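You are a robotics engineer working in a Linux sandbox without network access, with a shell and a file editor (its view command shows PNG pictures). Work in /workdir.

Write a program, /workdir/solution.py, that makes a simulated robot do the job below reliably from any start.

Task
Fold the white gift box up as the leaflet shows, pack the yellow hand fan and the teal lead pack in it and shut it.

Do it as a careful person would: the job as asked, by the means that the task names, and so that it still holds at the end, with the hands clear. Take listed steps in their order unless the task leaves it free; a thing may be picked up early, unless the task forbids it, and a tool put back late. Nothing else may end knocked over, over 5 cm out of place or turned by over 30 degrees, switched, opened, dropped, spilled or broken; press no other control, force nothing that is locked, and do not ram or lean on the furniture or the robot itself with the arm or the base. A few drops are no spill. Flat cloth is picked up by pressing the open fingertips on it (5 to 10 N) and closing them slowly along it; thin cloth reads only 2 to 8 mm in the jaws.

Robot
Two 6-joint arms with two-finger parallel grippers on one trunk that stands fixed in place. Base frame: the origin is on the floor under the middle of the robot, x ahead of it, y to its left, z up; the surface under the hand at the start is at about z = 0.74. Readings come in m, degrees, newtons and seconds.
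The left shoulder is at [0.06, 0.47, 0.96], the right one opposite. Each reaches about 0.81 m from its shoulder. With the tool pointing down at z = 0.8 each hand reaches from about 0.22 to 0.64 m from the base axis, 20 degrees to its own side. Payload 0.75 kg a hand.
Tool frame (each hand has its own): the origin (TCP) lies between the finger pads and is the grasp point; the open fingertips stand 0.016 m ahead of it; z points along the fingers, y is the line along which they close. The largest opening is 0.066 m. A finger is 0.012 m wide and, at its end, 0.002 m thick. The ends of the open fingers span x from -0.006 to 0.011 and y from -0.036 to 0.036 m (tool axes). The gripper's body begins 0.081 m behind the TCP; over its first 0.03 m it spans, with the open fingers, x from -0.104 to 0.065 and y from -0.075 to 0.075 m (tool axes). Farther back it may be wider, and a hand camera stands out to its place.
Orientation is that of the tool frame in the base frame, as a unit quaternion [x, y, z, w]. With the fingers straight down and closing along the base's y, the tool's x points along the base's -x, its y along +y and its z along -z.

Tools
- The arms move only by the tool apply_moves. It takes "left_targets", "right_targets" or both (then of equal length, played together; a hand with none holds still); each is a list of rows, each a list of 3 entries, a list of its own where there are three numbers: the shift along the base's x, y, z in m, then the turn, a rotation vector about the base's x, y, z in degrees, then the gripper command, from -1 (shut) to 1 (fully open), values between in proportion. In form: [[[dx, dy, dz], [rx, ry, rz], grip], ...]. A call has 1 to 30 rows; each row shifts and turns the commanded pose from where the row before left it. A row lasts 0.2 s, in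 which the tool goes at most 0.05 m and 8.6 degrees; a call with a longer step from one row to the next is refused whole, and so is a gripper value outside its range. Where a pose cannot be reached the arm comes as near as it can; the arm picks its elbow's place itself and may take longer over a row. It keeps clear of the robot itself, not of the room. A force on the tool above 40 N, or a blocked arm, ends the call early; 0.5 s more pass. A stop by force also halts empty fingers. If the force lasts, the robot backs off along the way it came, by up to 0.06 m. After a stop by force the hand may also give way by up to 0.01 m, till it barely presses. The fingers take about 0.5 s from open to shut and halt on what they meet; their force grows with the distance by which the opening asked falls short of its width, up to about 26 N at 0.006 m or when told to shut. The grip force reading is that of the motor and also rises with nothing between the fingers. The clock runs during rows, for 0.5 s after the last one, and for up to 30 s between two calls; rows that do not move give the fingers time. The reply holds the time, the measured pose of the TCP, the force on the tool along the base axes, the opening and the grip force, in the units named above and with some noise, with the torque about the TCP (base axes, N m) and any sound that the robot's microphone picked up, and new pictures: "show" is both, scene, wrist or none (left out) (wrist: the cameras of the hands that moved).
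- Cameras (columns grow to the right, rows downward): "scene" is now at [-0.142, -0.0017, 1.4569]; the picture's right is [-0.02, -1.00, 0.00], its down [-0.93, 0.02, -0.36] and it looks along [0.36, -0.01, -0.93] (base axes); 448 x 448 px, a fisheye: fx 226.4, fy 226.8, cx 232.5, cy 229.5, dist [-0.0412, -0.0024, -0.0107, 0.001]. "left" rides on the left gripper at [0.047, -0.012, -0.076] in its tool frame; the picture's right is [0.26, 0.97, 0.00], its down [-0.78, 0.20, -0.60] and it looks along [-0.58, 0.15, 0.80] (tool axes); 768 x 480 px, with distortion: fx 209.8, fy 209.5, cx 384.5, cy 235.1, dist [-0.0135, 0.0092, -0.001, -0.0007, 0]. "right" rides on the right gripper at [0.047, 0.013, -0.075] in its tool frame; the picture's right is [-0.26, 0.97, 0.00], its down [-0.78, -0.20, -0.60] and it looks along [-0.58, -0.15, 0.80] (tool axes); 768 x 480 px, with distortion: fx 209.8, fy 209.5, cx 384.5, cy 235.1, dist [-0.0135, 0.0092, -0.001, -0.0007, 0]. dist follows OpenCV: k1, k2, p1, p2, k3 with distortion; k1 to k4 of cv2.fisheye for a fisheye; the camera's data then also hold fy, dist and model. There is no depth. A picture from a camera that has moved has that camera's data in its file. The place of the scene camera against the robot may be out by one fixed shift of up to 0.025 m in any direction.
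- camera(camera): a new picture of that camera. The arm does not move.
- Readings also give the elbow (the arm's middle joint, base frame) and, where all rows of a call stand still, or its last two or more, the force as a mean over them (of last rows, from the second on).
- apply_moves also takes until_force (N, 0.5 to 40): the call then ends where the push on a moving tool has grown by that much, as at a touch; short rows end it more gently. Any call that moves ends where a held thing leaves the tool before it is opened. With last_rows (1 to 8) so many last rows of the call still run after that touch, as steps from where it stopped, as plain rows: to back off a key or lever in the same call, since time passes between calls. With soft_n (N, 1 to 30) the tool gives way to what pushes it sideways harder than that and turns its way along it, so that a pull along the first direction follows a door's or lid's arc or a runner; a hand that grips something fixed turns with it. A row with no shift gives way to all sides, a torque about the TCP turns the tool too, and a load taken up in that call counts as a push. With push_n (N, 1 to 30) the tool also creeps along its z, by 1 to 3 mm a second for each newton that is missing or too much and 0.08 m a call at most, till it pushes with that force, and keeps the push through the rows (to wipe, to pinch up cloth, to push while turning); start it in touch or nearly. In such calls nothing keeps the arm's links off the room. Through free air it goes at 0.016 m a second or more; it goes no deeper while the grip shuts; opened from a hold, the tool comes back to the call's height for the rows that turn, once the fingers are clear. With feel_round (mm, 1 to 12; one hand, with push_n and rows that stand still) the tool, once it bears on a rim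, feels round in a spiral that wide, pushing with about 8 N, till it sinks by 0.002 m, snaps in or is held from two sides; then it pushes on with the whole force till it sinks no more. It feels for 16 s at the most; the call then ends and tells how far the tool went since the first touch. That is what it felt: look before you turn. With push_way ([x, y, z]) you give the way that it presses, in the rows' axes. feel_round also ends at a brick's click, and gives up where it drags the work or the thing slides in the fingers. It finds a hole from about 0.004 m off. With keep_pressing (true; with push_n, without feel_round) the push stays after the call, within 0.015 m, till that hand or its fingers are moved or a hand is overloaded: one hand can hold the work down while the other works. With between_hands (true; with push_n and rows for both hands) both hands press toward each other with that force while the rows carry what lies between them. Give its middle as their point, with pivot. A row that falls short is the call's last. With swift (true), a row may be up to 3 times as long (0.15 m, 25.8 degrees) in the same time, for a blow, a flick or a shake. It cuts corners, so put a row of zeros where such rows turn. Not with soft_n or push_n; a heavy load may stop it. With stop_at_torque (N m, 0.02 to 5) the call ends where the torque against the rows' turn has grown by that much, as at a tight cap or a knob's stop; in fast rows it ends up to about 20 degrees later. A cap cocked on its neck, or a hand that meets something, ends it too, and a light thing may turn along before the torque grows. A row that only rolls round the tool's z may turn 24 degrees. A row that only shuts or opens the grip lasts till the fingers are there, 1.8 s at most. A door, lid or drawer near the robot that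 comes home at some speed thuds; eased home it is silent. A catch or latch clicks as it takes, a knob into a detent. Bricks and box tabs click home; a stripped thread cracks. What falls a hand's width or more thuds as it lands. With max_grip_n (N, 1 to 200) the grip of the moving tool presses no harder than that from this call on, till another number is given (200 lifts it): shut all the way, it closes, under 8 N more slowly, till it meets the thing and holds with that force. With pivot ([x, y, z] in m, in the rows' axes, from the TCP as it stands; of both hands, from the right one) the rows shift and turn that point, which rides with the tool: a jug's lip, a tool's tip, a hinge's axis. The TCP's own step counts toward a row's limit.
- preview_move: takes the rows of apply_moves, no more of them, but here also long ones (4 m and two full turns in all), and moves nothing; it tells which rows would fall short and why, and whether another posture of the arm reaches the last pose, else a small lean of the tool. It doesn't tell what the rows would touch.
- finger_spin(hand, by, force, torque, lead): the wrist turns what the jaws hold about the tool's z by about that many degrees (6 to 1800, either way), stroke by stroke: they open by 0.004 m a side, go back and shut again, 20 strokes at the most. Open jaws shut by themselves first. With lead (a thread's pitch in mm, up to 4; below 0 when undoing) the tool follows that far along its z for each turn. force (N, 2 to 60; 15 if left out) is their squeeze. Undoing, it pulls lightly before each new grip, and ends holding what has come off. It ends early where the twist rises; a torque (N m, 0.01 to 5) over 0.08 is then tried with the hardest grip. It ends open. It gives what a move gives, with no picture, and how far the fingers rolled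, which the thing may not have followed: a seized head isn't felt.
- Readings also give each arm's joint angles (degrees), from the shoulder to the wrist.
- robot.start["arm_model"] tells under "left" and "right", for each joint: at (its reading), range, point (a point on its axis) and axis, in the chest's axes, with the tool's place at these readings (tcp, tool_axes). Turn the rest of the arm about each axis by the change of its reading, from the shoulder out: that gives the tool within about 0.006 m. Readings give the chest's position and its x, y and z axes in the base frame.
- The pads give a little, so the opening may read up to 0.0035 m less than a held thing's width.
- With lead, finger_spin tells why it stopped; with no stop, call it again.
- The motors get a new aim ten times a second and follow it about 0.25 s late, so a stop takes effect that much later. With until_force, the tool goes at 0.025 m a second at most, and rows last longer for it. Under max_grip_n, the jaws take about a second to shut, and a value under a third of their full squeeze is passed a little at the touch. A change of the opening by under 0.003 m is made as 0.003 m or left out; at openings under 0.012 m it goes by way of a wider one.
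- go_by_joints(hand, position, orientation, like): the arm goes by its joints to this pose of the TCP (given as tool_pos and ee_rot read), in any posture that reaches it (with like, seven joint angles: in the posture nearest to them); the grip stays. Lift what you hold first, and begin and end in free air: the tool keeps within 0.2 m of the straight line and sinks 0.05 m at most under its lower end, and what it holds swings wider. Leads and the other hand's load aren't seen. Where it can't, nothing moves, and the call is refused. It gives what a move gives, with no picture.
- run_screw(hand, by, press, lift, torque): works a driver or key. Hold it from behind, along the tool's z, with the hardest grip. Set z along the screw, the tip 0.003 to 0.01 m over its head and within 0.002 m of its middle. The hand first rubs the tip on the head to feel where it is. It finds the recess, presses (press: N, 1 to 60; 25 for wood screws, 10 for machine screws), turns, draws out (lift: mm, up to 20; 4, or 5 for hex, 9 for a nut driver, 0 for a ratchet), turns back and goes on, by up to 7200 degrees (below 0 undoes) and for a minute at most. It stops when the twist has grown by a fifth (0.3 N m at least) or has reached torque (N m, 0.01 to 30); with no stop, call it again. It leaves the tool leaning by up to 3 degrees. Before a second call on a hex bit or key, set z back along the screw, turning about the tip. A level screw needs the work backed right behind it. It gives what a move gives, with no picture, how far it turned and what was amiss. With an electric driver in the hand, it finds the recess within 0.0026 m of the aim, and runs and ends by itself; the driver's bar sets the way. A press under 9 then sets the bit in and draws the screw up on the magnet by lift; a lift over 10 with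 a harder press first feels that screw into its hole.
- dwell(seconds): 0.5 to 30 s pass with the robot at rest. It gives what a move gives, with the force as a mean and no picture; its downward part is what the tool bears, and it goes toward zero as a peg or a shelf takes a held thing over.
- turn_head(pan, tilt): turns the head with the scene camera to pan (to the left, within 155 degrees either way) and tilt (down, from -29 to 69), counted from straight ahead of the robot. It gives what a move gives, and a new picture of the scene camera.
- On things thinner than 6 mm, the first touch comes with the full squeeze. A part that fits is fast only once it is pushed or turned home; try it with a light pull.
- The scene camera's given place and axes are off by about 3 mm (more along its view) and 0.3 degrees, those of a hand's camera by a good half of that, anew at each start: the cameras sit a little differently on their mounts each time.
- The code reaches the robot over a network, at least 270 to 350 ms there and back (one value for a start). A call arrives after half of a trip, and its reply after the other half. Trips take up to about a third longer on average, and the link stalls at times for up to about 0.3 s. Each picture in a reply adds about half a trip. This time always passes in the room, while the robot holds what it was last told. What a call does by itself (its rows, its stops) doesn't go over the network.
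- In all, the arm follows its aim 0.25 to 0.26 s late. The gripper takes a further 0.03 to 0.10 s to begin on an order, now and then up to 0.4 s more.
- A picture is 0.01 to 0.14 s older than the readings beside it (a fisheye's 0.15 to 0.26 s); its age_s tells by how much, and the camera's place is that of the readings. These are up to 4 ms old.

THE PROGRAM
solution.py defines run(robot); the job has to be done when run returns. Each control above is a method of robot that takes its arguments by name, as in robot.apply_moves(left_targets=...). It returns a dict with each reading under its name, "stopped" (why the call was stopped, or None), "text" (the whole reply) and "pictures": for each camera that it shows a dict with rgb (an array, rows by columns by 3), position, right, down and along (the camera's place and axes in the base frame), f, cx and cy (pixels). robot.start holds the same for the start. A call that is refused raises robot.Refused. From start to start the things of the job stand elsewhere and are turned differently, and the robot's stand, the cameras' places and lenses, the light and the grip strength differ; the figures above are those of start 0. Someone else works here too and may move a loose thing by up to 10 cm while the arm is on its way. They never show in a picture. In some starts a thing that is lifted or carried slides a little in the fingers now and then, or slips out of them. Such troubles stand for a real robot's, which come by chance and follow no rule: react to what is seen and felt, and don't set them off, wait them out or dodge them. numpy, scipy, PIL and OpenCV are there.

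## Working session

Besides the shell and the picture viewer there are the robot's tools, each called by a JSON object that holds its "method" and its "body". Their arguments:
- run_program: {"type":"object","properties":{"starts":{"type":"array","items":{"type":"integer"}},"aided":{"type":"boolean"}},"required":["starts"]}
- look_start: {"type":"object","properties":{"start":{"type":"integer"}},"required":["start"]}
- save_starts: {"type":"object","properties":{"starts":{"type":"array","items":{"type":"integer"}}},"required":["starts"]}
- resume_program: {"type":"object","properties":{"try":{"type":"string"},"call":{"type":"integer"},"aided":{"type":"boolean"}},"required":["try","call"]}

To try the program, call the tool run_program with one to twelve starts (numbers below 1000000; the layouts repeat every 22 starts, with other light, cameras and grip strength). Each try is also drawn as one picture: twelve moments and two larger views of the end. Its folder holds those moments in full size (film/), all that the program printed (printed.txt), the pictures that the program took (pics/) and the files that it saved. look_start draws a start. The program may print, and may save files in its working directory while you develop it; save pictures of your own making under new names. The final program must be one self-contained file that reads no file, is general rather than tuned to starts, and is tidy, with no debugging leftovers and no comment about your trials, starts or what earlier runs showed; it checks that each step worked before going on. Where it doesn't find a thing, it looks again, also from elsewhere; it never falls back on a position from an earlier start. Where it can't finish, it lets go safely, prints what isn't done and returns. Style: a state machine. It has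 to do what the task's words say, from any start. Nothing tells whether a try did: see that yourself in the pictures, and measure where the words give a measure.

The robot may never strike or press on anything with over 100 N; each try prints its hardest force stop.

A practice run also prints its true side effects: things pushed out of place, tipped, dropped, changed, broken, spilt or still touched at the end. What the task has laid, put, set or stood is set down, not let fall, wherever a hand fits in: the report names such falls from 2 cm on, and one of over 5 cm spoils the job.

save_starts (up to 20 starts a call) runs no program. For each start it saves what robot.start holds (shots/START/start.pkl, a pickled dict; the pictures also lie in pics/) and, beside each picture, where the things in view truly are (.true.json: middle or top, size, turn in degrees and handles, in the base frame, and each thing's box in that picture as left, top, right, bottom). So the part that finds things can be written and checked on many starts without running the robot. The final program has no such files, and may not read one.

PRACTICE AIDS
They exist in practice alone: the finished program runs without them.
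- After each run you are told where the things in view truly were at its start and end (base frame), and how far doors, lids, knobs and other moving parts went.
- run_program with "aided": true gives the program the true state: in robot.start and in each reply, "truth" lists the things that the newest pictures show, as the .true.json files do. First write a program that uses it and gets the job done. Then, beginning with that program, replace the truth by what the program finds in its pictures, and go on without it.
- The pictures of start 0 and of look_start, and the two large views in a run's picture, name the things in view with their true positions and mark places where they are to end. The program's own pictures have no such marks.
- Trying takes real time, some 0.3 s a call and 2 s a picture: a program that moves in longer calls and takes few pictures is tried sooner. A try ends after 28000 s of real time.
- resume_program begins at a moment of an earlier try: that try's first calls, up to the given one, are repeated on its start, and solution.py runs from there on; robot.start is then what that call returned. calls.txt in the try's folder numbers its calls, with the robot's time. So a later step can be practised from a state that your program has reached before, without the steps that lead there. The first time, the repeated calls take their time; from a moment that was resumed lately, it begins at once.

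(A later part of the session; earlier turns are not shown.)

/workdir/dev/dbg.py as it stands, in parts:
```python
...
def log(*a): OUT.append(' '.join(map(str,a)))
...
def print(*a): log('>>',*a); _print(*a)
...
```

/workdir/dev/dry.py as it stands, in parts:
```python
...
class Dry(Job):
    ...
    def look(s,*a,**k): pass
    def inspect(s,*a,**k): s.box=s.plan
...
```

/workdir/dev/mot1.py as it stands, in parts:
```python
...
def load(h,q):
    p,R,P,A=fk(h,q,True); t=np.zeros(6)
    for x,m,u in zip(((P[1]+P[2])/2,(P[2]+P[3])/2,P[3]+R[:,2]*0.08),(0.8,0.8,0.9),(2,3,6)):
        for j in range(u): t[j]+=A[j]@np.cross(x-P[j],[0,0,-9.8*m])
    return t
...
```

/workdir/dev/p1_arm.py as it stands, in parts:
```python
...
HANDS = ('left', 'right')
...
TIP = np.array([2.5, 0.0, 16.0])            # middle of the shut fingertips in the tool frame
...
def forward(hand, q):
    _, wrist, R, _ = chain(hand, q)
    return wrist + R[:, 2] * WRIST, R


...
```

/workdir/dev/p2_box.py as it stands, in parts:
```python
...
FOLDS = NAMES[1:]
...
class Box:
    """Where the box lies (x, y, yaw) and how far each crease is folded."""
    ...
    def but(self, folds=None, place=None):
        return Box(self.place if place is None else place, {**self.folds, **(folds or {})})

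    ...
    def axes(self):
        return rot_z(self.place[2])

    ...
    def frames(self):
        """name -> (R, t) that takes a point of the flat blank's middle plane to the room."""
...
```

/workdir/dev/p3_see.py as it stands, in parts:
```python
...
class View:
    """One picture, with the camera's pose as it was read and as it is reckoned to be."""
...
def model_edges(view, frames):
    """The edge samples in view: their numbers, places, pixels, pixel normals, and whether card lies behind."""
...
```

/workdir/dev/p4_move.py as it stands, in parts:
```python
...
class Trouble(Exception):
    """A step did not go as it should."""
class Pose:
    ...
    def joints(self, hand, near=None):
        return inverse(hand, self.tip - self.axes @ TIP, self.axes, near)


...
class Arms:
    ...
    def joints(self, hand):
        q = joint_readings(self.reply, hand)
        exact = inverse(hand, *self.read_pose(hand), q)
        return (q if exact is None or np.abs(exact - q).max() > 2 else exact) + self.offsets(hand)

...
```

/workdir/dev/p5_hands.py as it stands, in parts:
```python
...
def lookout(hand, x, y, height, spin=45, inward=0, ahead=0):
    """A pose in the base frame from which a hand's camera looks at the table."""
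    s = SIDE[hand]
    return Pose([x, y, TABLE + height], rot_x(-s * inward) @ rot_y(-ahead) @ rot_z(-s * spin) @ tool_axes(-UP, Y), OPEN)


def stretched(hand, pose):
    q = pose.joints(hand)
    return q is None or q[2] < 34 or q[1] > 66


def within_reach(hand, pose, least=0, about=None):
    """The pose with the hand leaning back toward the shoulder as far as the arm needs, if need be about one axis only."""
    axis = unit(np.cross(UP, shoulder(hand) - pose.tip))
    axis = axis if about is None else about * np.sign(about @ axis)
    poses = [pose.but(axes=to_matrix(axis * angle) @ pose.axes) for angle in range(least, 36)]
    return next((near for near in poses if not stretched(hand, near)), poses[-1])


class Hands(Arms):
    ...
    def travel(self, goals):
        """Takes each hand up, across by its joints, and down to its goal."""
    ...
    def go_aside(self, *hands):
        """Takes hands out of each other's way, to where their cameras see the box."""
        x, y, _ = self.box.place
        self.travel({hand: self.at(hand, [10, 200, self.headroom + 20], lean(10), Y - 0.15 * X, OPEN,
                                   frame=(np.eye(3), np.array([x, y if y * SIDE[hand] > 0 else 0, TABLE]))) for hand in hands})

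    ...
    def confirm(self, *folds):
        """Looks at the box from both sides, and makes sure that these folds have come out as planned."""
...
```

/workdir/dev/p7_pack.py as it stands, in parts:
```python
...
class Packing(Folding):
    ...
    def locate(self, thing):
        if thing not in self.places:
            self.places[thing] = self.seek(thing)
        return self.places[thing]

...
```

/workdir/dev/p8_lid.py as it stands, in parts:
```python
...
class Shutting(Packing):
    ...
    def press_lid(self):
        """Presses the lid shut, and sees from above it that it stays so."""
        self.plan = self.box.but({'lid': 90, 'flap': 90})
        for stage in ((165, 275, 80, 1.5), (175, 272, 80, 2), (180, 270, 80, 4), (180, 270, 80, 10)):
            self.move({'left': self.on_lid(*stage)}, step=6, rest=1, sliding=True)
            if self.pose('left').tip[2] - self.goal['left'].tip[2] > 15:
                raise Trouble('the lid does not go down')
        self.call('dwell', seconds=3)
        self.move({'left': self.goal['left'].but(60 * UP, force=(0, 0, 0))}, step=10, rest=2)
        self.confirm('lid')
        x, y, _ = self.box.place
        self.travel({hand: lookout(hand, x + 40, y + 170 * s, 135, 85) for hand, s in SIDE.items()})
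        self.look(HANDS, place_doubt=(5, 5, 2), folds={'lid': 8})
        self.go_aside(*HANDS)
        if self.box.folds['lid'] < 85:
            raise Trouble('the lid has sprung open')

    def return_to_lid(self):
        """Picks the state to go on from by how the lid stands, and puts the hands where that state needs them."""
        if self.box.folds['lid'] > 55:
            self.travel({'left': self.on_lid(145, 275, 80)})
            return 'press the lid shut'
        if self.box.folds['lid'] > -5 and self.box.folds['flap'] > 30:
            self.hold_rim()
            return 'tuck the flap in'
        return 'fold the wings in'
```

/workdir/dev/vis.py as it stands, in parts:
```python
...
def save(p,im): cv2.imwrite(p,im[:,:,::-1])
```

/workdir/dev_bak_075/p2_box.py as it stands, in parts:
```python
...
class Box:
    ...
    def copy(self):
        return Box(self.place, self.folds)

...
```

```bash
cd /workdir && ls runs/078_start42/pics | grep png | tr '\n' ' '; python3 -c "
from PIL import Image
import glob
fs=sorted(glob.glob('runs/078_start42/pics/*.png'))[-4:]
W=Image.new('RGB',(1280,800))
for k,f in enumerate(fs):
    W.paste(Image.open(f).resize((640,400),Image.LANCZOS),((k%2)*640,(k//2)*400))
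W.save('v.png')"; cat dev/p3_see.py
```

```text
348_scene.png 349_left.png 350_right.png 373_left.png 374_right.png 377_left.png 378_right.png # ---------------------------------------------------------------- seeing

def is_mat(c):
    return (c[..., 1] > 1.3 * c[..., 0] + 3) & (c[..., 1] > 1.02 * c[..., 2]) & (c[..., 0] < 95)


def is_card(c, mat):
    """Without colour, and lighter than the robot's own grey, going by how light the mat is."""
    return (c[..., 0] > 0.78 * c[..., 1]) & (c[..., 2] > 0.68 * c[..., 1]) & (c[..., 1] > 0.78 * mat[1])


class View:
    """One picture, with the camera's pose as it was read and as it is reckoned to be."""

    def __init__(self, name, reply):
        picture = reply['pictures'][name]
        self.name, self.lens = name, picture
        self.rgb = cv2.GaussianBlur(np.asarray(picture['rgb'], np.float32), (0, 0), 0.7)
        u, _, v = np.linalg.svd(np.array([picture['right'], picture['down'], picture['along']]).T)
        self.read = (np.array(picture['position']) * 1000, u @ v)
        self.at, self.axes = self.read
        self.joints = joint_readings(reply, name) if name in HANDS else None
        self.slack = np.zeros(6)
        mat = self.rgb[is_mat(self.rgb)]
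        self.mat = np.median(mat, axis=0) if len(mat) > 500 else np.array([40.0, 90.0, 65.0])

    def corrected(self, error):
        """The camera's pose, given the errors of the joints' zeros and of its mount."""
        at, axes = self.read
        if self.joints is None:
            return at + error[:3], to_matrix(error[3:]) @ axes
        p0, R0 = forward(self.name, self.joints)
        p, R = forward(self.name, self.joints + error[:6])
        return p + R @ ((at - p0) @ R0 + error[6:9]), R @ to_matrix(error[9:]) @ R0.T @ axes

    def locate(self, error):
        at, axes = self.corrected(error)
        self.at, self.axes = at + self.slack[:3], to_matrix(self.slack[3:]) @ axes

    def pixels(self, points):
        return self.through_lens((np.asarray(points) - self.at) @ self.axes)

    def through_lens(self, q):
        d = self.lens['dist']
        if self.lens['model'] == 'fisheye':
            r = np.hypot(q[..., 0], q[..., 1]) + 1e-9
            angle = np.arctan2(r, q[..., 2])
            k = angle * np.polyval([d[3], d[2], d[1], d[0], 1], angle ** 2) / r
            x, y = q[..., 0] * k, q[..., 1] * k
        else:
            depth = np.maximum(q[..., 2], 0.01)
            a, b = q[..., 0] / depth, q[..., 1] / depth
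            r2 = np.minimum(a * a + b * b, 9)
            k = np.polyval([d[4], d[1], d[0], 1], r2)
            x = a * k + 2 * d[2] * a * b + d[3] * (r2 + 2 * a * a)
            y = b * k + d[2] * (r2 + 2 * b * b) + 2 * d[3] * a * b
        return np.stack([self.lens['cx'] + self.lens['f'] * x, self.lens['cy'] + self.lens['fy'] * y], -1)

    def colours(self, pixels):
        pixels = np.clip(pixels, -50, 2000).astype(np.float32)
        return cv2.remap(self.rgb, pixels[..., 0], pixels[..., 1], cv2.INTER_LINEAR)

    def from_above(self, xs, ys, height):
        x, y = np.meshgrid(xs, ys, indexing='ij')
        return self.colours(self.pixels(np.stack([x, y, np.full_like(x, TABLE + height)], -1)))


def joint_readings(reply, hand):
    return np.array(reply[hand + '_joint angles'])[[0, 1, 3, 4, 5, 6]]


def find_blank(view):
    """Rough place of the flat blank in a picture of the scene camera, or None."""
    step, reach = 4.0, 85
    xs, ys = np.arange(-200, 1000, step), np.arange(-700, 700, step)
    top = view.from_above(xs, ys, CARD)
    mat = is_mat(top)
    card = is_card(top, view.mat) & (cv2.blur(mat.astype(np.float32), (61, 61)) > 0.03)
    evidence = card.astype(np.float32) - mat
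    best = (0.45, None)
    for yaw in range(-180, 180, 3):
        shape = np.zeros((2 * reach + 1, 2 * reach + 1), np.uint8)
        for *_, outline in PANELS.values():
            cv2.fillPoly(shape, [np.round((outline @ rot_z(yaw)[:2, :2].T)[:, ::-1] / step + reach).astype(np.int32)], 1)
        pattern = 2.0 * shape - cv2.dilate(shape, np.ones((13, 13)))
        score = cv2.matchTemplate(evidence, pattern.astype(np.float32), cv2.TM_CCORR) / np.abs(pattern).sum()
        i, j = np.unravel_index(score.argmax(), score.shape)
        if score[i, j] > best[0]:
            best = (score[i, j], Box([xs[i + reach], ys[j + reach], yaw]))
    return best[1]


def fingertip_pixels(views):
    """The near corners of the two open fingertips, from several pictures of one hand's camera."""
    view = views[0]
    lightest = np.max([v.rgb[..., 1] for v in views], axis=0)
    found = []
    for s in (1, -1):
        guess = np.round(fingertip_guess(view, s, np.zeros(12))).astype(int)
        patch = lightest[guess[1] - 16:guess[1] + 17, guess[0] - 16:guess[0] + 17]
        patch = cv2.resize(patch, None, fx=4, fy=4, interpolation=cv2.INTER_LINEAR)
        dark, light = np.percentile(patch, (4, 70))
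        v, u = np.nonzero(patch < (dark + light) / 2)
        outward = (-0.7 * s, -0.7) if s * SIDE[view.name] < 0 else (-0.25 * s, -0.97)
        k = np.argmax(u * outward[0] + v * outward[1])
        clear = light > 2.2 * dark and 4 < u[k] < 128 and 4 < v[k] < 128
        found.append(guess - 16 + (np.array([u[k], v[k]]) + 0.5) / 4 - 0.5 if clear else None)
    return found


def fingertip_guess(view, s, error):
    p, R = forward(view.name, view.joints + error[:6])
    at, axes = view.corrected(error)
    return view.through_lens((p + R @ [8.5, 33.0 * s, 16.0] - at) @ axes)


def model_edges(view, frames):
    """The edge samples in view: their numbers, places, pixels, pixel normals, and whether card lies behind."""
    R = np.array([frames[name][0] for name in NAMES])[EDGE_PANEL]
    at = np.einsum('nij,nj->ni', R, EDGE_AT) + np.array([frames[name][1] for name in NAMES])[EDGE_PANEL]
    out, face = np.einsum('nij,nj->ni', R, EDGE_OUT), R[:, :, 2]
    facing = (face * unit(view.at - at)).sum(1)
    at = at + face * np.sign(facing)[:, None] * CARD / 2
    pixel = view.pixels(at)
    along = unit(view.pixels(at + np.cross(face, out)) - pixel)
    normal = view.pixels(at + out) - pixel
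    normal = unit(normal - along * (normal * along).sum(1)[:, None])
    height, width = view.rgb.shape[:2]
    distance = np.linalg.norm(at - view.at, axis=1)
    seen = ((np.abs(facing) > 0.12) & ((at - view.at) @ view.axes[:, 2] > 0.3 * distance)
            & (pixel > 4).all(1) & (pixel < [width - 5, height - 5]).all(1))
    k = np.nonzero(seen)[0]
    aside = unit(out[k] - unit(at[k] - view.at) * (out[k] * unit(at[k] - view.at)).sum(1)[:, None]) * 3
    hidden = first_hit(frames, view.at, at[k]) < 1 - 8 / distance[k]
    behind = first_hit(frames, view.at, at[k] + aside) < np.inf
    k, behind = k[~hidden], behind[~hidden]
    return k, at[k], pixel[k], normal[k], behind


def match_edges(view, frames, reach):
    """For each edge sample, where the picture shows the edge: number, place, normal and miss in pixels."""
    k, at, pixel, normal, behind = model_edges(view, frames)
    k, at, pixel, normal = k[~behind], at[~behind], pixel[~behind], normal[~behind]
    if not len(k):
        return k, at, normal, np.zeros(0)
    steps = np.arange(-reach - 4, reach + 4.1, 0.5)
    profile = view.colours(pixel[:, None] + steps[:, None] * normal[:, None])
    drop = profile[:, 6:-10, 0] - profile[:, 10:-6, 0]
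    drop *= is_card(profile[:, :-16], view.mat) & is_mat(profile[:, 16:])
    rows, best = np.arange(len(k)), drop.argmax(1)
    good = (drop[rows, best] > 15) & (best > 0) & (best < drop.shape[1] - 1)
    best = np.clip(best, 1, drop.shape[1] - 2)
    a, b, c = drop[rows, best - 1], drop[rows, best], drop[rows, best + 1]
    miss = steps[8:-8][best] + 0.25 * (a - c) / np.minimum(a - 2 * b + c, -1e-6) * ((a > 0) & (c > 0))
    return k[good], at[good], normal[good], miss[good]


class Sight:
    """Fits the box model to pictures, and learns on the way how far the arms and cameras are out."""

    PRIOR = {'left': [1.5, 1.5, 1.5, 3, 3, 3, 2, 2, 2, 0.25, 0.25, 0.25], 'scene': [15, 15, 15, 0.3, 0.3, 0.3]}
    PRIOR['right'] = PRIOR['left']
    SLACK = np.array([0.7, 0.7, 0.7, 0.12, 0.12, 0.12])

    def __init__(self):
        self.error = {name: np.zeros(len(prior)) for name, prior in self.PRIOR.items()}
        self.fingertips = {}

    def _camera_slope(self, view):
        """How the camera's pose changes with each error."""
        error = self.error[view.name]
        at, axes = view.corrected(error)
        moved = [view.corrected(error + 0.01 * e) for e in np.eye(len(error))]
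        return np.array([np.r_[a - at, to_vector(R @ axes.T)] for a, R in moved]).T / 0.01

    def _fingertip_rows(self, hand):
        view, found = self.fingertips[hand]
        error = self.error[hand]
        for s, pixel in zip((1, -1), found):
            if pixel is not None:
                guess = fingertip_guess(view, s, error)
                yield np.array([fingertip_guess(view, s, error + 0.01 * e) - guess for e in np.eye(12)]).T / 0.01, pixel - guess

    def fit(self, views, box, reaches, place_doubt=(30, 30, 10), fold_doubt=None, learn=False):
        """Moves box onto the pictures. Gives the number of edge points that agree."""
        start, fold_doubt = box.but(), fold_doubt or {}
        names = list(self.PRIOR) if learn else []
        doubt = [place_doubt, [fold_doubt.get(name, 0.01) for name in FOLDS]]
        doubt += [self.PRIOR[name] for name in names] + [self.SLACK] * len(views)
        ends = np.cumsum([len(d) for d in doubt])
        span = [slice(end - len(d), end) for end, d in zip(ends, doubt)]
        weight = 1 / np.concatenate(doubt) ** 2
        for reach in reaches:
            off = [box.place - start.place, [box.folds[name] - start.folds[name] for name in FOLDS]]
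            off = np.concatenate(off + [self.error[name] for name in names] + [v.slack for v in views])
            frames, slopes, misses = box.frames(), [], []
            for view, own in zip(views, span[-len(views):]):
                view.locate(self.error[view.name])
                k, at, normal, miss = match_edges(view, frames, reach)
                pixel = view.pixels(at)
                shift = np.stack([((view.pixels(at + 0.1 * e) - pixel) * normal).sum(1) / 0.1 for e in np.eye(3)], 1)

                def turn(centre):
                    return np.radians(np.cross(at - centre, shift))

                slope = np.zeros((len(k), len(off)))
                slope[:, :3] = np.c_[shift[:, :2], turn(box.point(0, 0, 0))[:, 2]]
                for j, name in enumerate(FOLDS):
                    R, t = frames[name]
                    axis = R @ np.cross(PANELS[name][2], UP)
                    slope[:, 3 + j] = turn(R @ PANELS[name][1] + t) @ axis * CARRIES[EDGE_PANEL[k], j]
                slope[:, own] = -np.c_[shift, turn(view.at)]
                if learn:
                    slope[:, span[2 + names.index(view.name)]] = slope[:, own] @ self._camera_slope(view)
                slopes.append(slope)
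                misses.append(miss)
            slope, miss = np.vstack(slopes), np.concatenate(misses)
            fixed, pull = np.diag(weight), -weight * off
            for hand in self.fingertips if learn else ():
                block = span[2 + names.index(hand)]
                for rows, gap in self._fingertip_rows(hand):
                    fixed[block, block] += rows.T @ rows / 0.7 ** 2
                    pull[block] += rows.T @ gap / 0.7 ** 2
            step = np.zeros(len(off))
            for scale in np.geomspace(reach, max(reach / 8, 0.6), 6):
                trust = 1 / (1 + ((miss - slope @ step) / scale) ** 2) ** 2
                step = np.linalg.solve(fixed + (slope.T * trust) @ slope, pull + slope.T @ (trust * miss))
            box.place += step[:3]
            for name, change in zip(FOLDS, step[span[1]]):
                box.folds[name] += change
            for name, block in zip(names, span[2:]):
                self.error[name] = self.error[name] + step[block]
            for view, own in zip(views, span[-len(views):]):
                view.slack = view.slack + step[own]
        for view in views:
            view.locate(self.error[view.name])
        return int((np.abs(miss - slope @ step) < 1.2).sum())


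class Outlines:
    """Card and mat as each camera sees them on the table's plane, to compare with the shadows that a box casts there."""

    STEP = 3.0
    XS, YS = np.arange(170, 590, STEP), np.arange(-480, 480, STEP)

    def __init__(self, views):
        self.views, self.evidence = views, []
        for view in views:
            top = view.from_above(self.XS, self.YS, 0)
            clear_of_trunk = (self.XS > 245) | (view.at[0] > TRUNK_X)
            self.evidence.append((is_card(top, view.mat) & clear_of_trunk[:, None]).astype(np.int8) - is_mat(top))

    def score(self, box):
        """Card less mat within the shadows; corners under the table count against the box."""
        corners = [PANELS[name][3] @ R[:, :2].T + t for name, (R, t) in box.frames().items()]
        points, ends = np.vstack(corners), np.cumsum([len(c) for c in corners])
        score = -2 * np.maximum(TABLE - 3 - points[:, 2], 0).sum()
        for view, evidence in zip(self.views, self.evidence):
            cast = view.at + (points - view.at) * (view.at[2] - TABLE) / np.maximum(view.at[2] - points[:, 2:], 20)
            cells = np.round((cast[:, 1::-1] - [self.YS[0], self.XS[0]]) * 16 / self.STEP).astype(np.int32)
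            shadow = np.zeros(evidence.shape, np.uint8)
            for panel in np.split(cells, ends[:-1]):
                cv2.fillConvexPoly(shadow, panel, 1, shift=4)
            score += evidence[shadow > 0].sum()
        return score

    def search(self, box, folds):
        """The box moved, and with these folds changed, to fit best: by drawing ever closer round the best guesses."""
        def guess(values):
            return box.but(dict(zip(folds, values[3:])), values[:3])

        def merit(values):
            return self.score(guess(values)) - 12 * np.sum(((values - start) / doubt) ** 2)

        start = np.array([*box.place, *(box.folds[name] for name in folds)])
        doubt, random = np.array([45.0, 45.0, 14.0] + [25.0] * len(folds)), np.random.default_rng(0)
        middle, spread = start, np.diag(doubt ** 2)
        for _ in range(12):
            guesses = sorted([middle, *random.multivariate_normal(middle, spread, 30 + 12 * len(start))], key=merit)
            best = np.array(guesses[-len(guesses) // 6:])
            spread = 0.85 * np.cov(best.T) + 0.15 * spread
            middle = best.mean(0)
        return guess(middle)
```

View /workdir/v.png

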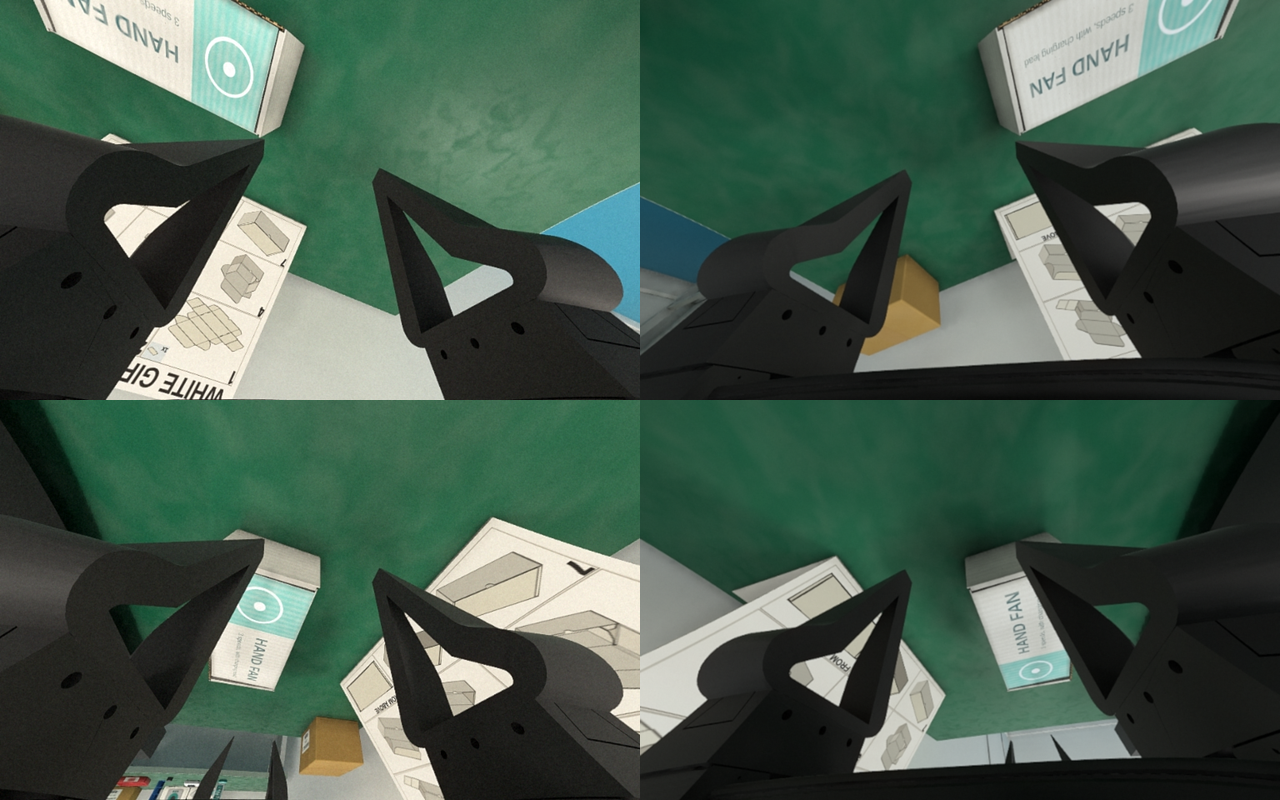

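```bash
cd /workdir && cat dev/t7.py | head -40; cat > dev/t12.py <<'E'
import pickle,sys,glob
for f in sorted(glob.glob('/workdir/dev/p[1-9]*_*.py')): exec(open(f).read())
np.set_printoptions(precision=0,suppress=True,linewidth=200)
L=pickle.load(open('/workdir/runs/078_start42/log.pkl','rb'))
l=[l for l in L if 'left' in l['r']['pictures']][-1]
v=View('left',l['r']); v.locate(l['error']['left'])
p,R=forward('left',v.joints+l['error']['left'][:6]); ca,cR=(v.at-p)@R,R.T@v.axes
box=Box([385,0,0],{f:90. for f in FOLDS}); ims=[]
for dx,dy,h,spin,inw,ah in eval(sys.argv[1]):
    P=lookout('left',385+dx,dy,h,spin,inw,ah); q=P.joints('left')
    v.at=P.tip-P.axes@TIP+P.axes@ca; v.axes=P.axes@cR
    im=np.asarray(l['r']['pictures']['left']['rgb']).copy(); im[im[...,1]>55]=(40,110,70)
    for lid,col in((80,(255,0,0)),(90,(255,255,255))):
        k,at,px,n,beh=model_edges(v,box.but({'lid':lid}).frames())
        for a in px[~beh]: cv2.circle(im,tuple(int(c) for c in a),2,col,-1)
    cv2.putText(im,str((dx,dy,h,spin,inw,ah)),(5,470),0,1,(255,255,0),2); ims.append(cv2.resize(im,(384,240),interpolation=cv2.INTER_AREA))
    print((dx,dy,h,spin,inw,ah),q,stretched('left',P),v.at)
ims+=[ims[0]*0]*(-len(ims)%3)
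cv2.imwrite('/workdir/v.png',np.vstack([np.hstack(ims[i:i+3]) for i in range(0,len(ims),3)])[...,::-1])
E
python3 dev/t12.py "[(40,170,135,85,0,0),(70,60,130,150,0,0),(60,30,120,175,0,0),(60,60,110,135,0,-15),(90,100,150,110,10,0),(50,0,110,190,0,0)]"
```

```text
import sys,pickle,glob,time
for f in('p1_arm','p2_box','p3_see','p3t_things'): exec(open(f'/workdir/dev/{f}.py').read())
np.set_printoptions(precision=0,suppress=True,linewidth=200)
def short(n): return n if ' ' not in n else ''.join(w[0] for w in n.split())
def looks(r):
    L=pickle.load(open(r+'/log.pkl','rb')); G=[]; cur=[]
    for l in L:
        if l['tag'].startswith('look') or l['tag'].startswith('view'): cur.append(l)
        elif cur: G.append(cur); cur=[]
    return G+[cur]*bool(cur)
def views_of(g):
    V=[]
    for l in g:
        for c in l['r']['pictures']: v=View(c,l['r']); v.locate(l['error'][c]); V.append(v)
    return V
if __name__=='__main__':
  rng=np.random.default_rng(1)
  for r in sys.argv[1:]:
    for g in looks('/workdir/runs/'+r):
        l=g[-1]; V=views_of(g); O=Outlines(V); st=pickle.loads(l['state']); b=Box(**st['box'])
        true=Box(np.array(l['tb'][:3])+l['gauge'],{f:l['tf'].get(f,0) for f in FOLDS})
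        b2=b.copy(); a=rng.uniform(0,6.28); b2.place+=[80*np.cos(a),80*np.sin(a),rng.uniform(-20,20)]
        t=time.time(); f=O.search(b2,(60,60,20),{}); dt=time.time()-t
        print(r[-2:],l['n'],l['tag'][:16],''.join(v.name[0] for v in V),'misfit belief %.0f true %.0f shifted %.0f'%(O.misfit(b),O.misfit(true),O.misfit(b2)),'found',f.place-true.place,'%.1fs'%dt)
(40, 170, 135, 85, 0, 0) [ 40.  28.  83.  -0.  69. -45.] False [409. 212. 966.]
(70, 60, 130, 150, 0, 0) [  46.   50.   43.   -0.   86. -104.] False [486.  92. 961.]
(60, 30, 120, 175, 0, 0) [  49.   57.   33.   -0.   90. -126.] True [487.  46. 951.]
(60, 60, 110, 135, 0, -15) None True [490.  99. 932.]
(90, 100, 150, 110, 10, 0) [ 39.  40.  60.   8.  74. -73.] False [479. 159. 972.]
(50, 0, 110, 190, 0, 0) None True [479.   4. 941.]
```

View /workdir/v.png

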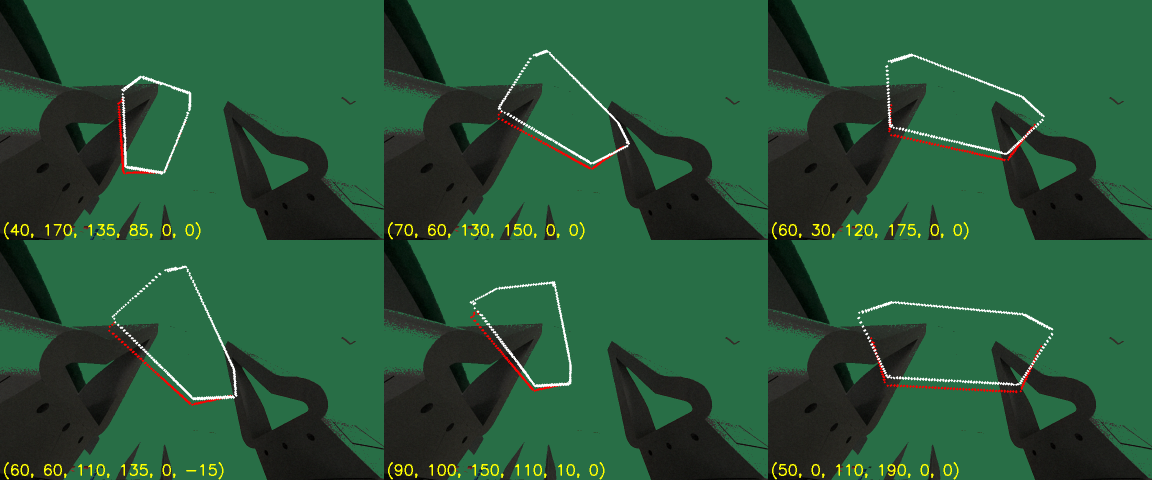

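```bash
cd /workdir && python3 - <<'E'
p='dev/p8_lid.py'; s=open(p).read()
old=s[s.index("        self.confirm('lid')"):s.index("    def return_to_lid")]
new='''        self.go_aside(*HANDS)
        self.inspect(HANDS, ['lid'])
        if self.box.folds['lid'] < 55 or self.lid_from_behind() < 85:
            raise Trouble('the lid has sprung open')

    def lid_from_behind(self):
        """The fold of a lid that is nearly shut, from where its front edge stands out against the mat."""
        x, y, _ = self.box.place
        self.box = self.box.but({'lid': 78})
        self.travel({'left': within_reach('left', lookout('left', x + 60, y + 75, 130, 150))})
        self.look(['left'], place_doubt=(5, 5, 2), folds={'lid': 10})
        self.go_aside('left')
        return self.box.folds['lid']

'''
s=s.replace(old,new).replace('"""Presses the lid shut, and sees from above it that it stays so."""','"""Presses the lid shut, and sees that it stays so."""')
open(p,'w').write(s)
E
cat dev/p6_job.py; cat dev/dall; ./mr b1
```

```text
# ---------------------------------------------------------------- folding

SIDE_HINGE = np.array([0, HALF_L, CARD / 2])
PRESS = CARD + 1.5                      # height of fingertips that rest on the flat card
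TWIST = {'back': 157, 'front': 133}     # how far the ears of each wall are turned in
MIDDLE = np.array([290.0, 0, 0])        # where both hands reach the flat blank
WORK = np.array([398.0, 0, 0])          # where the front wall clears the robot's trunk


def ears_of(wall, angle):
    return {f'{hand} {wall} ear': angle for hand in HANDS}


class Folding(Hands):
    """Creases spring back by two fifths and more, so each is folded well past the angle that it is to keep."""

    def __init__(self, robot):
        super().__init__(robot)
        self.near, self.far = HANDS     # the hands that take the first and the second wing
        self.creased = set()            # the sides whose tops have been creased

    def find_box(self):
        for pan, tilt in ((0, 62), (0, 68), (20, 55), (-20, 55)):
            self.call('turn_head', pan=pan, tilt=tilt)
            for camera in CAMERAS:
                box = find_blank(self.view(camera))
                if box:
                    return box
        raise Trouble('the flat box is nowhere to be seen')

    def survey(self):
        """Finds the flat blank, and learns from its edges how far the arms and cameras are out."""
        self.sight = Sight()
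        self.box = self.plan = None
        for hand, s in SIDE.items():
            self.jump(hand, lookout(hand, 330, 330 * s, 220))
        box = self.find_box()
        views, middle = [self.view('scene')], np.clip(box.place[1], -60, 60)
        for x, y, *rest in ((330, 200, 160, 80), (420, 130, 140, 40, 35, 20), (380, 130, 120, 0, 10, -10), (310, 130, 110, 50, 30)):
            self.move({hand: lookout(hand, x, middle + s * y, *rest) for hand, s in SIDE.items()}, rest=1, show='wrist')
            views += [self.view(hand) for hand in HANDS]
        for hand in HANDS:
            own = [view for view in views if view.name == hand]
            self.sight.fingertips[hand] = (own[0], fingertip_pixels(own))
        agreeing = self.sight.fit(views, box, (40, 30, 20, 12, 6, 3, 3), learn=True)
        self.goal = {hand: self.pose(hand).but(gap=OPEN) for hand in HANDS}
        if agreeing < 600:
            raise Trouble('the pictures of the flat box do not agree')
        self.box = self.plan = box
        self.near, self.far = sorted(HANDS, key=lambda hand: np.linalg.norm(self.wing_grip(hand, box).tip - shoulder(hand)))

    # The wings of the lid, which also serve as handles

    def hold_blank(self, hand):
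        """Holds the flat blank down by its back wall, as near to the middle as the arm reaches."""
        poses = [within_reach(hand, self.at(hand, [x, y, PRESS]), 26) for x, y in ((70, 30), (70, 65), (70, 100), (20, 100))]
        self.pin(hand, next((pose for pose in poses if not stretched(hand, pose)), poses[-1]))

    def crease_wing(self, hand):
        """Scoops a wing off the table and irons it onto the lid, so that it stands up by itself."""
        self.go_aside(hand)
        self.hold_blank(OTHER[hand])
        self.plan = self.box.but({hand + ' wing': 88})
        finger = self.scoop(hand, (190, 110), Y, 65.5)
        over = [finger(angle, 42, gap=36) for angle in (100, 120, 140, 158)]
        self.move({hand: [finger(88, 42, gap=30), *over, finger(172, 42, down=3, gap=36)]}, step=12, rest=1)
        self.move({hand: [finger(*at, gap=50) for at in ((150, 46), (125, 62), (105, 85), (85, 105))]}, step=20, rest=2)

    def wing_grip(self, hand, box, gap=0, out=0, force=(0, 0, 0)):
        along = -X * sin(6) - Y * cos(6)
        return self.at(hand, [181, 135, 0] - along * out, along, -UP, gap, 0, force, box.frames()[hand + ' wing'])

    def take_wing(self, hand):
        """Pinches a wing from above, after creasing it if it does not stand up yet."""
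        if self.box.folds[hand + ' wing'] < 55:
            self.crease_wing(hand)
        self.travel({hand: self.wing_grip(hand, self.plan, 50, 55)})
        self.move({hand: [self.wing_grip(hand, self.plan, gap) for gap in (50, 0)]}, step=15, rest=3)
        self.check_pinch(hand, 'wing')
        self.box = self.plan

    def carry(self, hand, place):
        """Slides the box to a place by the wing that is in the jaws, sets it flat and lets go."""
        self.plan = self.box.but(place=place)
        self.move({hand: [self.wing_grip(hand, box) for box in self.box.on_the_way(place, 5)]}, step=10, turn=3, rest=1)
        self.check_pinch(hand, 'wing')
        back, lid = self.box.folds['back'], self.box.folds['lid']
        flat = self.plan.but({'back': back + 4, 'lid': lid - 4} if back > 45 else {})
        self.move({hand: self.wing_grip(hand, flat)}, step=10, rest=1)
        self.move({hand: [self.wing_grip(hand, flat, 40, out) for out in (0, 45)]}, step=15)
        self.box = self.plan

    def centre_blank(self):
        self.take_wing(self.near)
        self.let_go(self.far)
        self.carry(self.near, MIDDLE)
        self.inspect([self.far])

    # The long walls and their ears

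    def crease_back_wall(self):
        """Folds the back wall over the floor by a wing, with the lid kept level, and presses the crease."""
        hand, other = self.far, self.near

        def grip(back, lid, wing, bend=0, press=0):
            """With the back wall and the lid at these angles to the table."""
            box = self.box.but({'back': back, 'lid': lid - back, hand + ' wing': wing})
            return self.wing_grip(hand, box, force=arc(0, X, back + 90, bend) - arc(0, X, back, press))

        def presser(back, lid):
            return self.at(other, arc(arc(np.array([HALF_W, 70, CARD + 2]), X, back, HEIGHT), X, lid, 12), lean(14))

        self.plan = self.box.but({'back': 82, 'lid': -79, hand + ' wing': 88, **ears_of('back', -25)})
        self.hold(other, self.at(other, [-6, 25, PRESS], lean(14)))
        for stage in ((20, 20, 70, 1), (45, 42, 45, 1), (65, 45, 35, 1.5), (45, 5, 35), (45, -5, 40),
                      (70, 0, 50, 2, 2), (92, 5, 60, 2.5, 2), (106, 10, 70, 2.5, 2)):
            self.move({hand: grip(*stage)}, step=8, turn=4, rest=1)
            self.check_pinch(hand, 'wing')
        self.move({other: [self.pose(other).but(gap=0), presser(150, 26).but(95 * UP)]})
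        self.move({hand: [grip(130, 18, 80, 2, 1), grip(150, 26, 88, 2.5)]}, step=8, turn=4)
        self.check_pinch(hand, 'wing')
        self.move({other: presser(150, 26).but(4 * UP)}, rest=1)
        for down in (6, 12, 18):
            self.move({hand: grip(164, 31, 88, 1), other: presser(164, 31).but(force=-down * UP)}, step=6, rest=2)
        self.move({hand: grip(155, 28, 88, 2), other: presser(150, 26).but(20 * UP)})
        self.go_aside(other)
        self.move({hand: [grip(145, 22, 88, 1.8), grip(120, 12, 88, 1), grip(88, 3, 88)]}, step=10, rest=1)
        self.box = self.plan

    def fold_back_wall(self):
        self.take_wing(self.far)
        if self.box.folds['back'] < 62:
            self.crease_back_wall()
        self.carry(self.far, WORK)
        self.confirm('back', 'lid')

    def fold_front_wall(self):
        """Scoops the front wall up, and presses it down onto the floor with the pad of one finger."""
        hand, other = 'right', 'left'

        def pusher(angle, y=76, radius=56, down=0):
            point = arc(np.array([-HALF_W, y, 0]), -X, angle, radius) - arc(0, -X, angle + 90, 2)
            return self.at(hand, point, lean(8, 12), -X, 30, 1, -down * UP)

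        if self.box.folds['front'] > 66:
            return
        self.pin(other, self.at(other, [40, 36, PRESS], lean(10, 2), -X), -2 * X)
        self.plan = self.box.but({'front': 88, **ears_of('front', -32)})
        self.scoop(hand, (-HALF_W, 55), -X, HEIGHT, tilt=5)
        self.move({hand: [pusher(86, 55), *map(pusher, (86, 100, 120, 140, 155)), pusher(166, down=7)]}, step=10, rest=1)
        for down in (12, 18):
            self.move({hand: pusher(166, down=down)}, rest=2)
        self.move({hand: [*map(pusher, (145, 120, 95)), pusher(85, radius=95)]}, step=12)
        self.go_aside(hand)
        self.let_go(other)
        self.confirm('front')

    def ear_grip(self, hand, wall, ear, slant=88, gap=0, out=0, force=(0, 0, 0)):
        """The pose that holds an ear from above, with the ear and its wall at these angles."""
        s, name = 1 if wall == 'back' else -1, f'{hand} {wall} ear'
        frame = self.box.but({wall: slant, name: ear}).frames()[name]
        return self.at(hand, [s * (HALF_W + 49 + out), 149, 0], -s * X * cos(12) - Y * sin(12), -UP * s, gap, 0, force, frame)

    def pinch_ears(self, wall, *hands):
        def grip(hand, gap, out=0):
            return self.ear_grip(hand, wall, self.box.folds[f'{hand} {wall} ear'], self.box.folds[wall], gap, out)

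        self.travel({hand: grip(hand, 36, 45) for hand in hands})
        self.move({hand: [grip(hand, 36), grip(hand, 0)] for hand in hands}, step=12, rest=3)
        for hand in hands:
            self.check_pinch(hand, wall + ' ear')

    def turn_in_ears(self, wall):
        """Pinches both ears of a wall and twists them in, each while the other hand steadies the box."""
        def twist(hand, start, end, count):
            return [self.ear_grip(hand, wall, ear) for ear in np.linspace(start, end, count)[1:]]

        rest = 0.59 * (TWIST[wall] - 12)
        self.pinch_ears(wall, *HANDS)
        self.plan = self.box.but(ears_of(wall, rest))
        self.move({hand: twist(hand, self.box.folds[f'{hand} {wall} ear'], 80, 8) for hand in HANDS}, rest=1)
        for hand in HANDS:
            self.move({hand: twist(hand, 80, TWIST[wall], 5)}, rest=1)
            self.check_pinch(hand, wall + ' ear')
            self.move({hand: twist(hand, TWIST[wall], rest, 4)})
        self.move({hand: [self.ear_grip(hand, wall, rest, gap=22, out=out) for out in (0, 45)] for hand in HANDS}, step=15, rest=1)
        self.confirm(*ears_of(wall, rest))

    def squeeze_front_ears(self):
        """Straddles the front wall and its ears with both hands, and squeezes the ears flat against it."""
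        def jaws(hand, x, y, gap):
            return self.at(hand, [x, y, 48], lean(8), -X, gap, 1)

        self.plan = self.box.but(ears_of('front', 88))
        self.travel({hand: jaws(hand, -64, 158, 38) for hand in HANDS})
        for stages, rest in (((-64, 125, 38), (-58, 98, 32), (-55, 90, 11)), 3), (((-55, 98, 30), (-55, 125, 32), (-58, 150, 38)), 1):
            self.move({hand: [jaws(hand, *stage) for stage in stages] for hand in HANDS}, step=8, rest=rest)
        self.confirm(*ears_of('front', 88))

    # The double side walls

    def side_pose(self, hand, outer, top, inner, radius, gap=0, tool=None, finger=0, off=0, ahead=4, force=(0, 0, 0)):
        """A pose at the inner side wall, with the outer wall, the top strip and the inner wall at these angles to the table."""
        point = arc(arc(arc(SIDE_HINGE, Y, outer, 75.1), Y, top, 4.7), Y, inner, radius) - arc(0, Y, inner + 90, off)
        tool = inner if tool is None else tool
        return self.at(hand, point, X * sin(ahead) - arc(0, Y, tool, 1), -arc(0, Y, tool + 90, 1), gap, finger, force)

    def crease_side(self, hand):
        """Creases the top of a side wall. The inner crease is the weaker one, so the jaws clamp it flat meanwhile."""
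        at = partial(self.side_pose, hand)

        def clamp(*stages):
            return [at(outer, tool, tool, -6) for outer, tool in stages]

        self.scoop(hand, (0, 198), Y, 73.5, tilt=5, depth=64, firm=0.6)
        self.move({hand: [at(*angles, 9) for angles in ((20, 28, 88), (45, 50, 89), (70, 72, 90), (89, 89, 90))]}, step=10, rest=1)
        self.move({hand: [at(89, 89, 90, radius, 14, finger=-1, off=1) for radius in (9, -6)]}, step=6, rest=1)
        self.move({hand: clamp((88, 90))}, rest=3)
        self.move({hand: clamp((65, 92), (40, 96), (20, 100), (7, 104))}, step=8, rest=1)
        self.check_pinch(hand, 'side wall')
        self.move({hand: clamp((25, 104), (42, 107), (58, 114), (42, 106)) + [at(42, 106, 106, -6, 20)]}, step=8, rest=1)
        self.move({hand: at(38, 104, 100, 95, 36)}, step=15, rest=1)
        self.creased.add(hand)

    def square_back_wall(self, hand):
        """Changes from pressing on the floor to holding the back wall upright, and the box down, by an ear."""
        self.let_go(hand)
        self.look([hand])
        self.pinch_ears('back', hand)
        self.move({hand: self.ear_grip(hand, 'back', 86, 88.5, force=-2 * UP)}, step=4, turn=3, rest=1)
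        self.move({hand: self.pose(hand).but(gap=0, force=self.mirror(hand) @ (-1.5 * Y - 13 * UP))}, rest=1)

    def ease_back_wall(self, hand, angle):
        """Takes the weight off the ear that holds the box, and leans the back wall out so that the side's top drops past it."""
        pose = self.pose(hand).but(gap=0, force=-2 * UP)
        self.move({hand: pose.turned(self.box.point(HALF_W, 0, 0), self.box.axes @ Y * angle)}, step=4, rest=1)

    def roll_side(self, hand, first):
        """Raises the outer wall with one finger, and with the other rolls the inner wall over the ears into the box."""
        def lifting(outer, radius=64, tool=35):
            point = arc(SIDE_HINGE, Y, outer, radius) - arc(0, Y, outer + 90, 1)
            return self.at(hand, point, -arc(0, Y, tool, 1), -arc(0, Y, tool + 90, 1), OPEN, 1)

        def rolling(inner, tool, radius, ahead):
            tip = self.local(hand, self.side_pose(hand, 90, 170, inner, radius, off=0.75).tip)
            return self.side_pose(hand, 90, 170, inner, radius, (119 - tip[1]) / sin(tool), tool, -1, 0.75, ahead, -0.5 * Y)

        self.move({hand: [self.side_pose(hand, 30, 81, 95, 105, 40, 60, 0, 25, 0), lifting(22, 140), lifting(12, 115)]}, step=20)
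        self.move({hand: [lifting(17, 72), lifting(42, 66)]}, step=8, rest=1)
        if first:
            self.square_back_wall(OTHER[hand])
        self.move({hand: [lifting(65), lifting(80), lifting(90, tool=40)]}, step=8, rest=1)
        for stage in ((165, 42, 24, 0), (185, 50, 27, 4), (210, 64, 32, 9), (235, 80, 36, 15), (252, 88, 38, 15), (261, 90, 38, 15)):
            self.move({hand: rolling(*stage)}, step=6, turn=4, rest=1, sliding=True)

    def seat_side(self, hand, first):
        """Squeezes the double wall and wipes down along it, till its two tabs click into the floor's slots."""
        def straddle(z, gap, down=0):
            return self.at(hand, [0, 116, z], lean(0, 15), Y, gap, 0, -down * UP)

        for grip, ease in ((14, 3), (18, 2), (18, -2), (22, 3)):
            self.move({hand: straddle(42, 14)}, sliding=True)
            self.move({hand: straddle(42, 0)}, rest=6, sliding=True, max_grip_n=grip)
            if first:
                self.move({hand: straddle(42, 0, 4)}, sliding=True)
                self.ease_back_wall(OTHER[hand], ease)
            self.move({hand: [straddle(42, 0, 12), straddle(28, 0, 12)]}, step=3, rest=1, sliding=True)
            self.move({hand: self.pose(hand).but(gap=15)}, rest=2, sliding=True, max_grip_n=200)
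            if self.clicks >= 2:
                return self.move({hand: straddle(110, 20)}, step=15)
        raise Trouble(f'the {hand} side wall did not click')

    def fold_side(self, hand):
        """The first side needs the back wall held square; after that it squares the box for the second."""
        other, first = OTHER[hand], hand == HANDS[0]
        layers = [f'{hand} {panel}' for panel in ('outer', 'top', 'inner')]
        if layers[0] in self.latched:
            return
        self.pin(other, self.at(other, [0, 45, PRESS], lean(10), -X), -1.5 * Y)
        self.plan = self.box.but(dict.fromkeys(layers, 60))
        if hand not in self.creased:
            self.clicks = 0
            self.crease_side(hand)
        self.roll_side(hand, first)
        self.seat_side(hand, first)
        self.latched.update(layers, ('front', 'back', hand + ' front ear', hand + ' back ear'))
        self.box = self.plan = self.box.but(dict.fromkeys(self.latched, 90))
        if first:
            self.move({other: [self.ear_grip(other, 'back', 86, 90, *at) for at in ((0, 0), (22, 0), (22, 45))]}, step=15)
        else:
            self.move({other: [self.pose(other).but(rise * UP, gap=0) for rise in (0, 15)]})
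        self.confirm()

#!/bin/bash
# dall LAYOUTS STEPS : dry runs, two at a time
cd /workdir; echo $1 | tr ',' '\n' | xargs -P2 -I{} sh -c "OMP_NUM_THREADS=1 timeout 120 python3 dev/dry.py {} '$2' > /tmp/dry_{}.txt 2>&1"; for i in $(echo $1 | tr ',' ' '); do grep -v '^time' /tmp/dry_$i.txt | cut -c1-220; done
```

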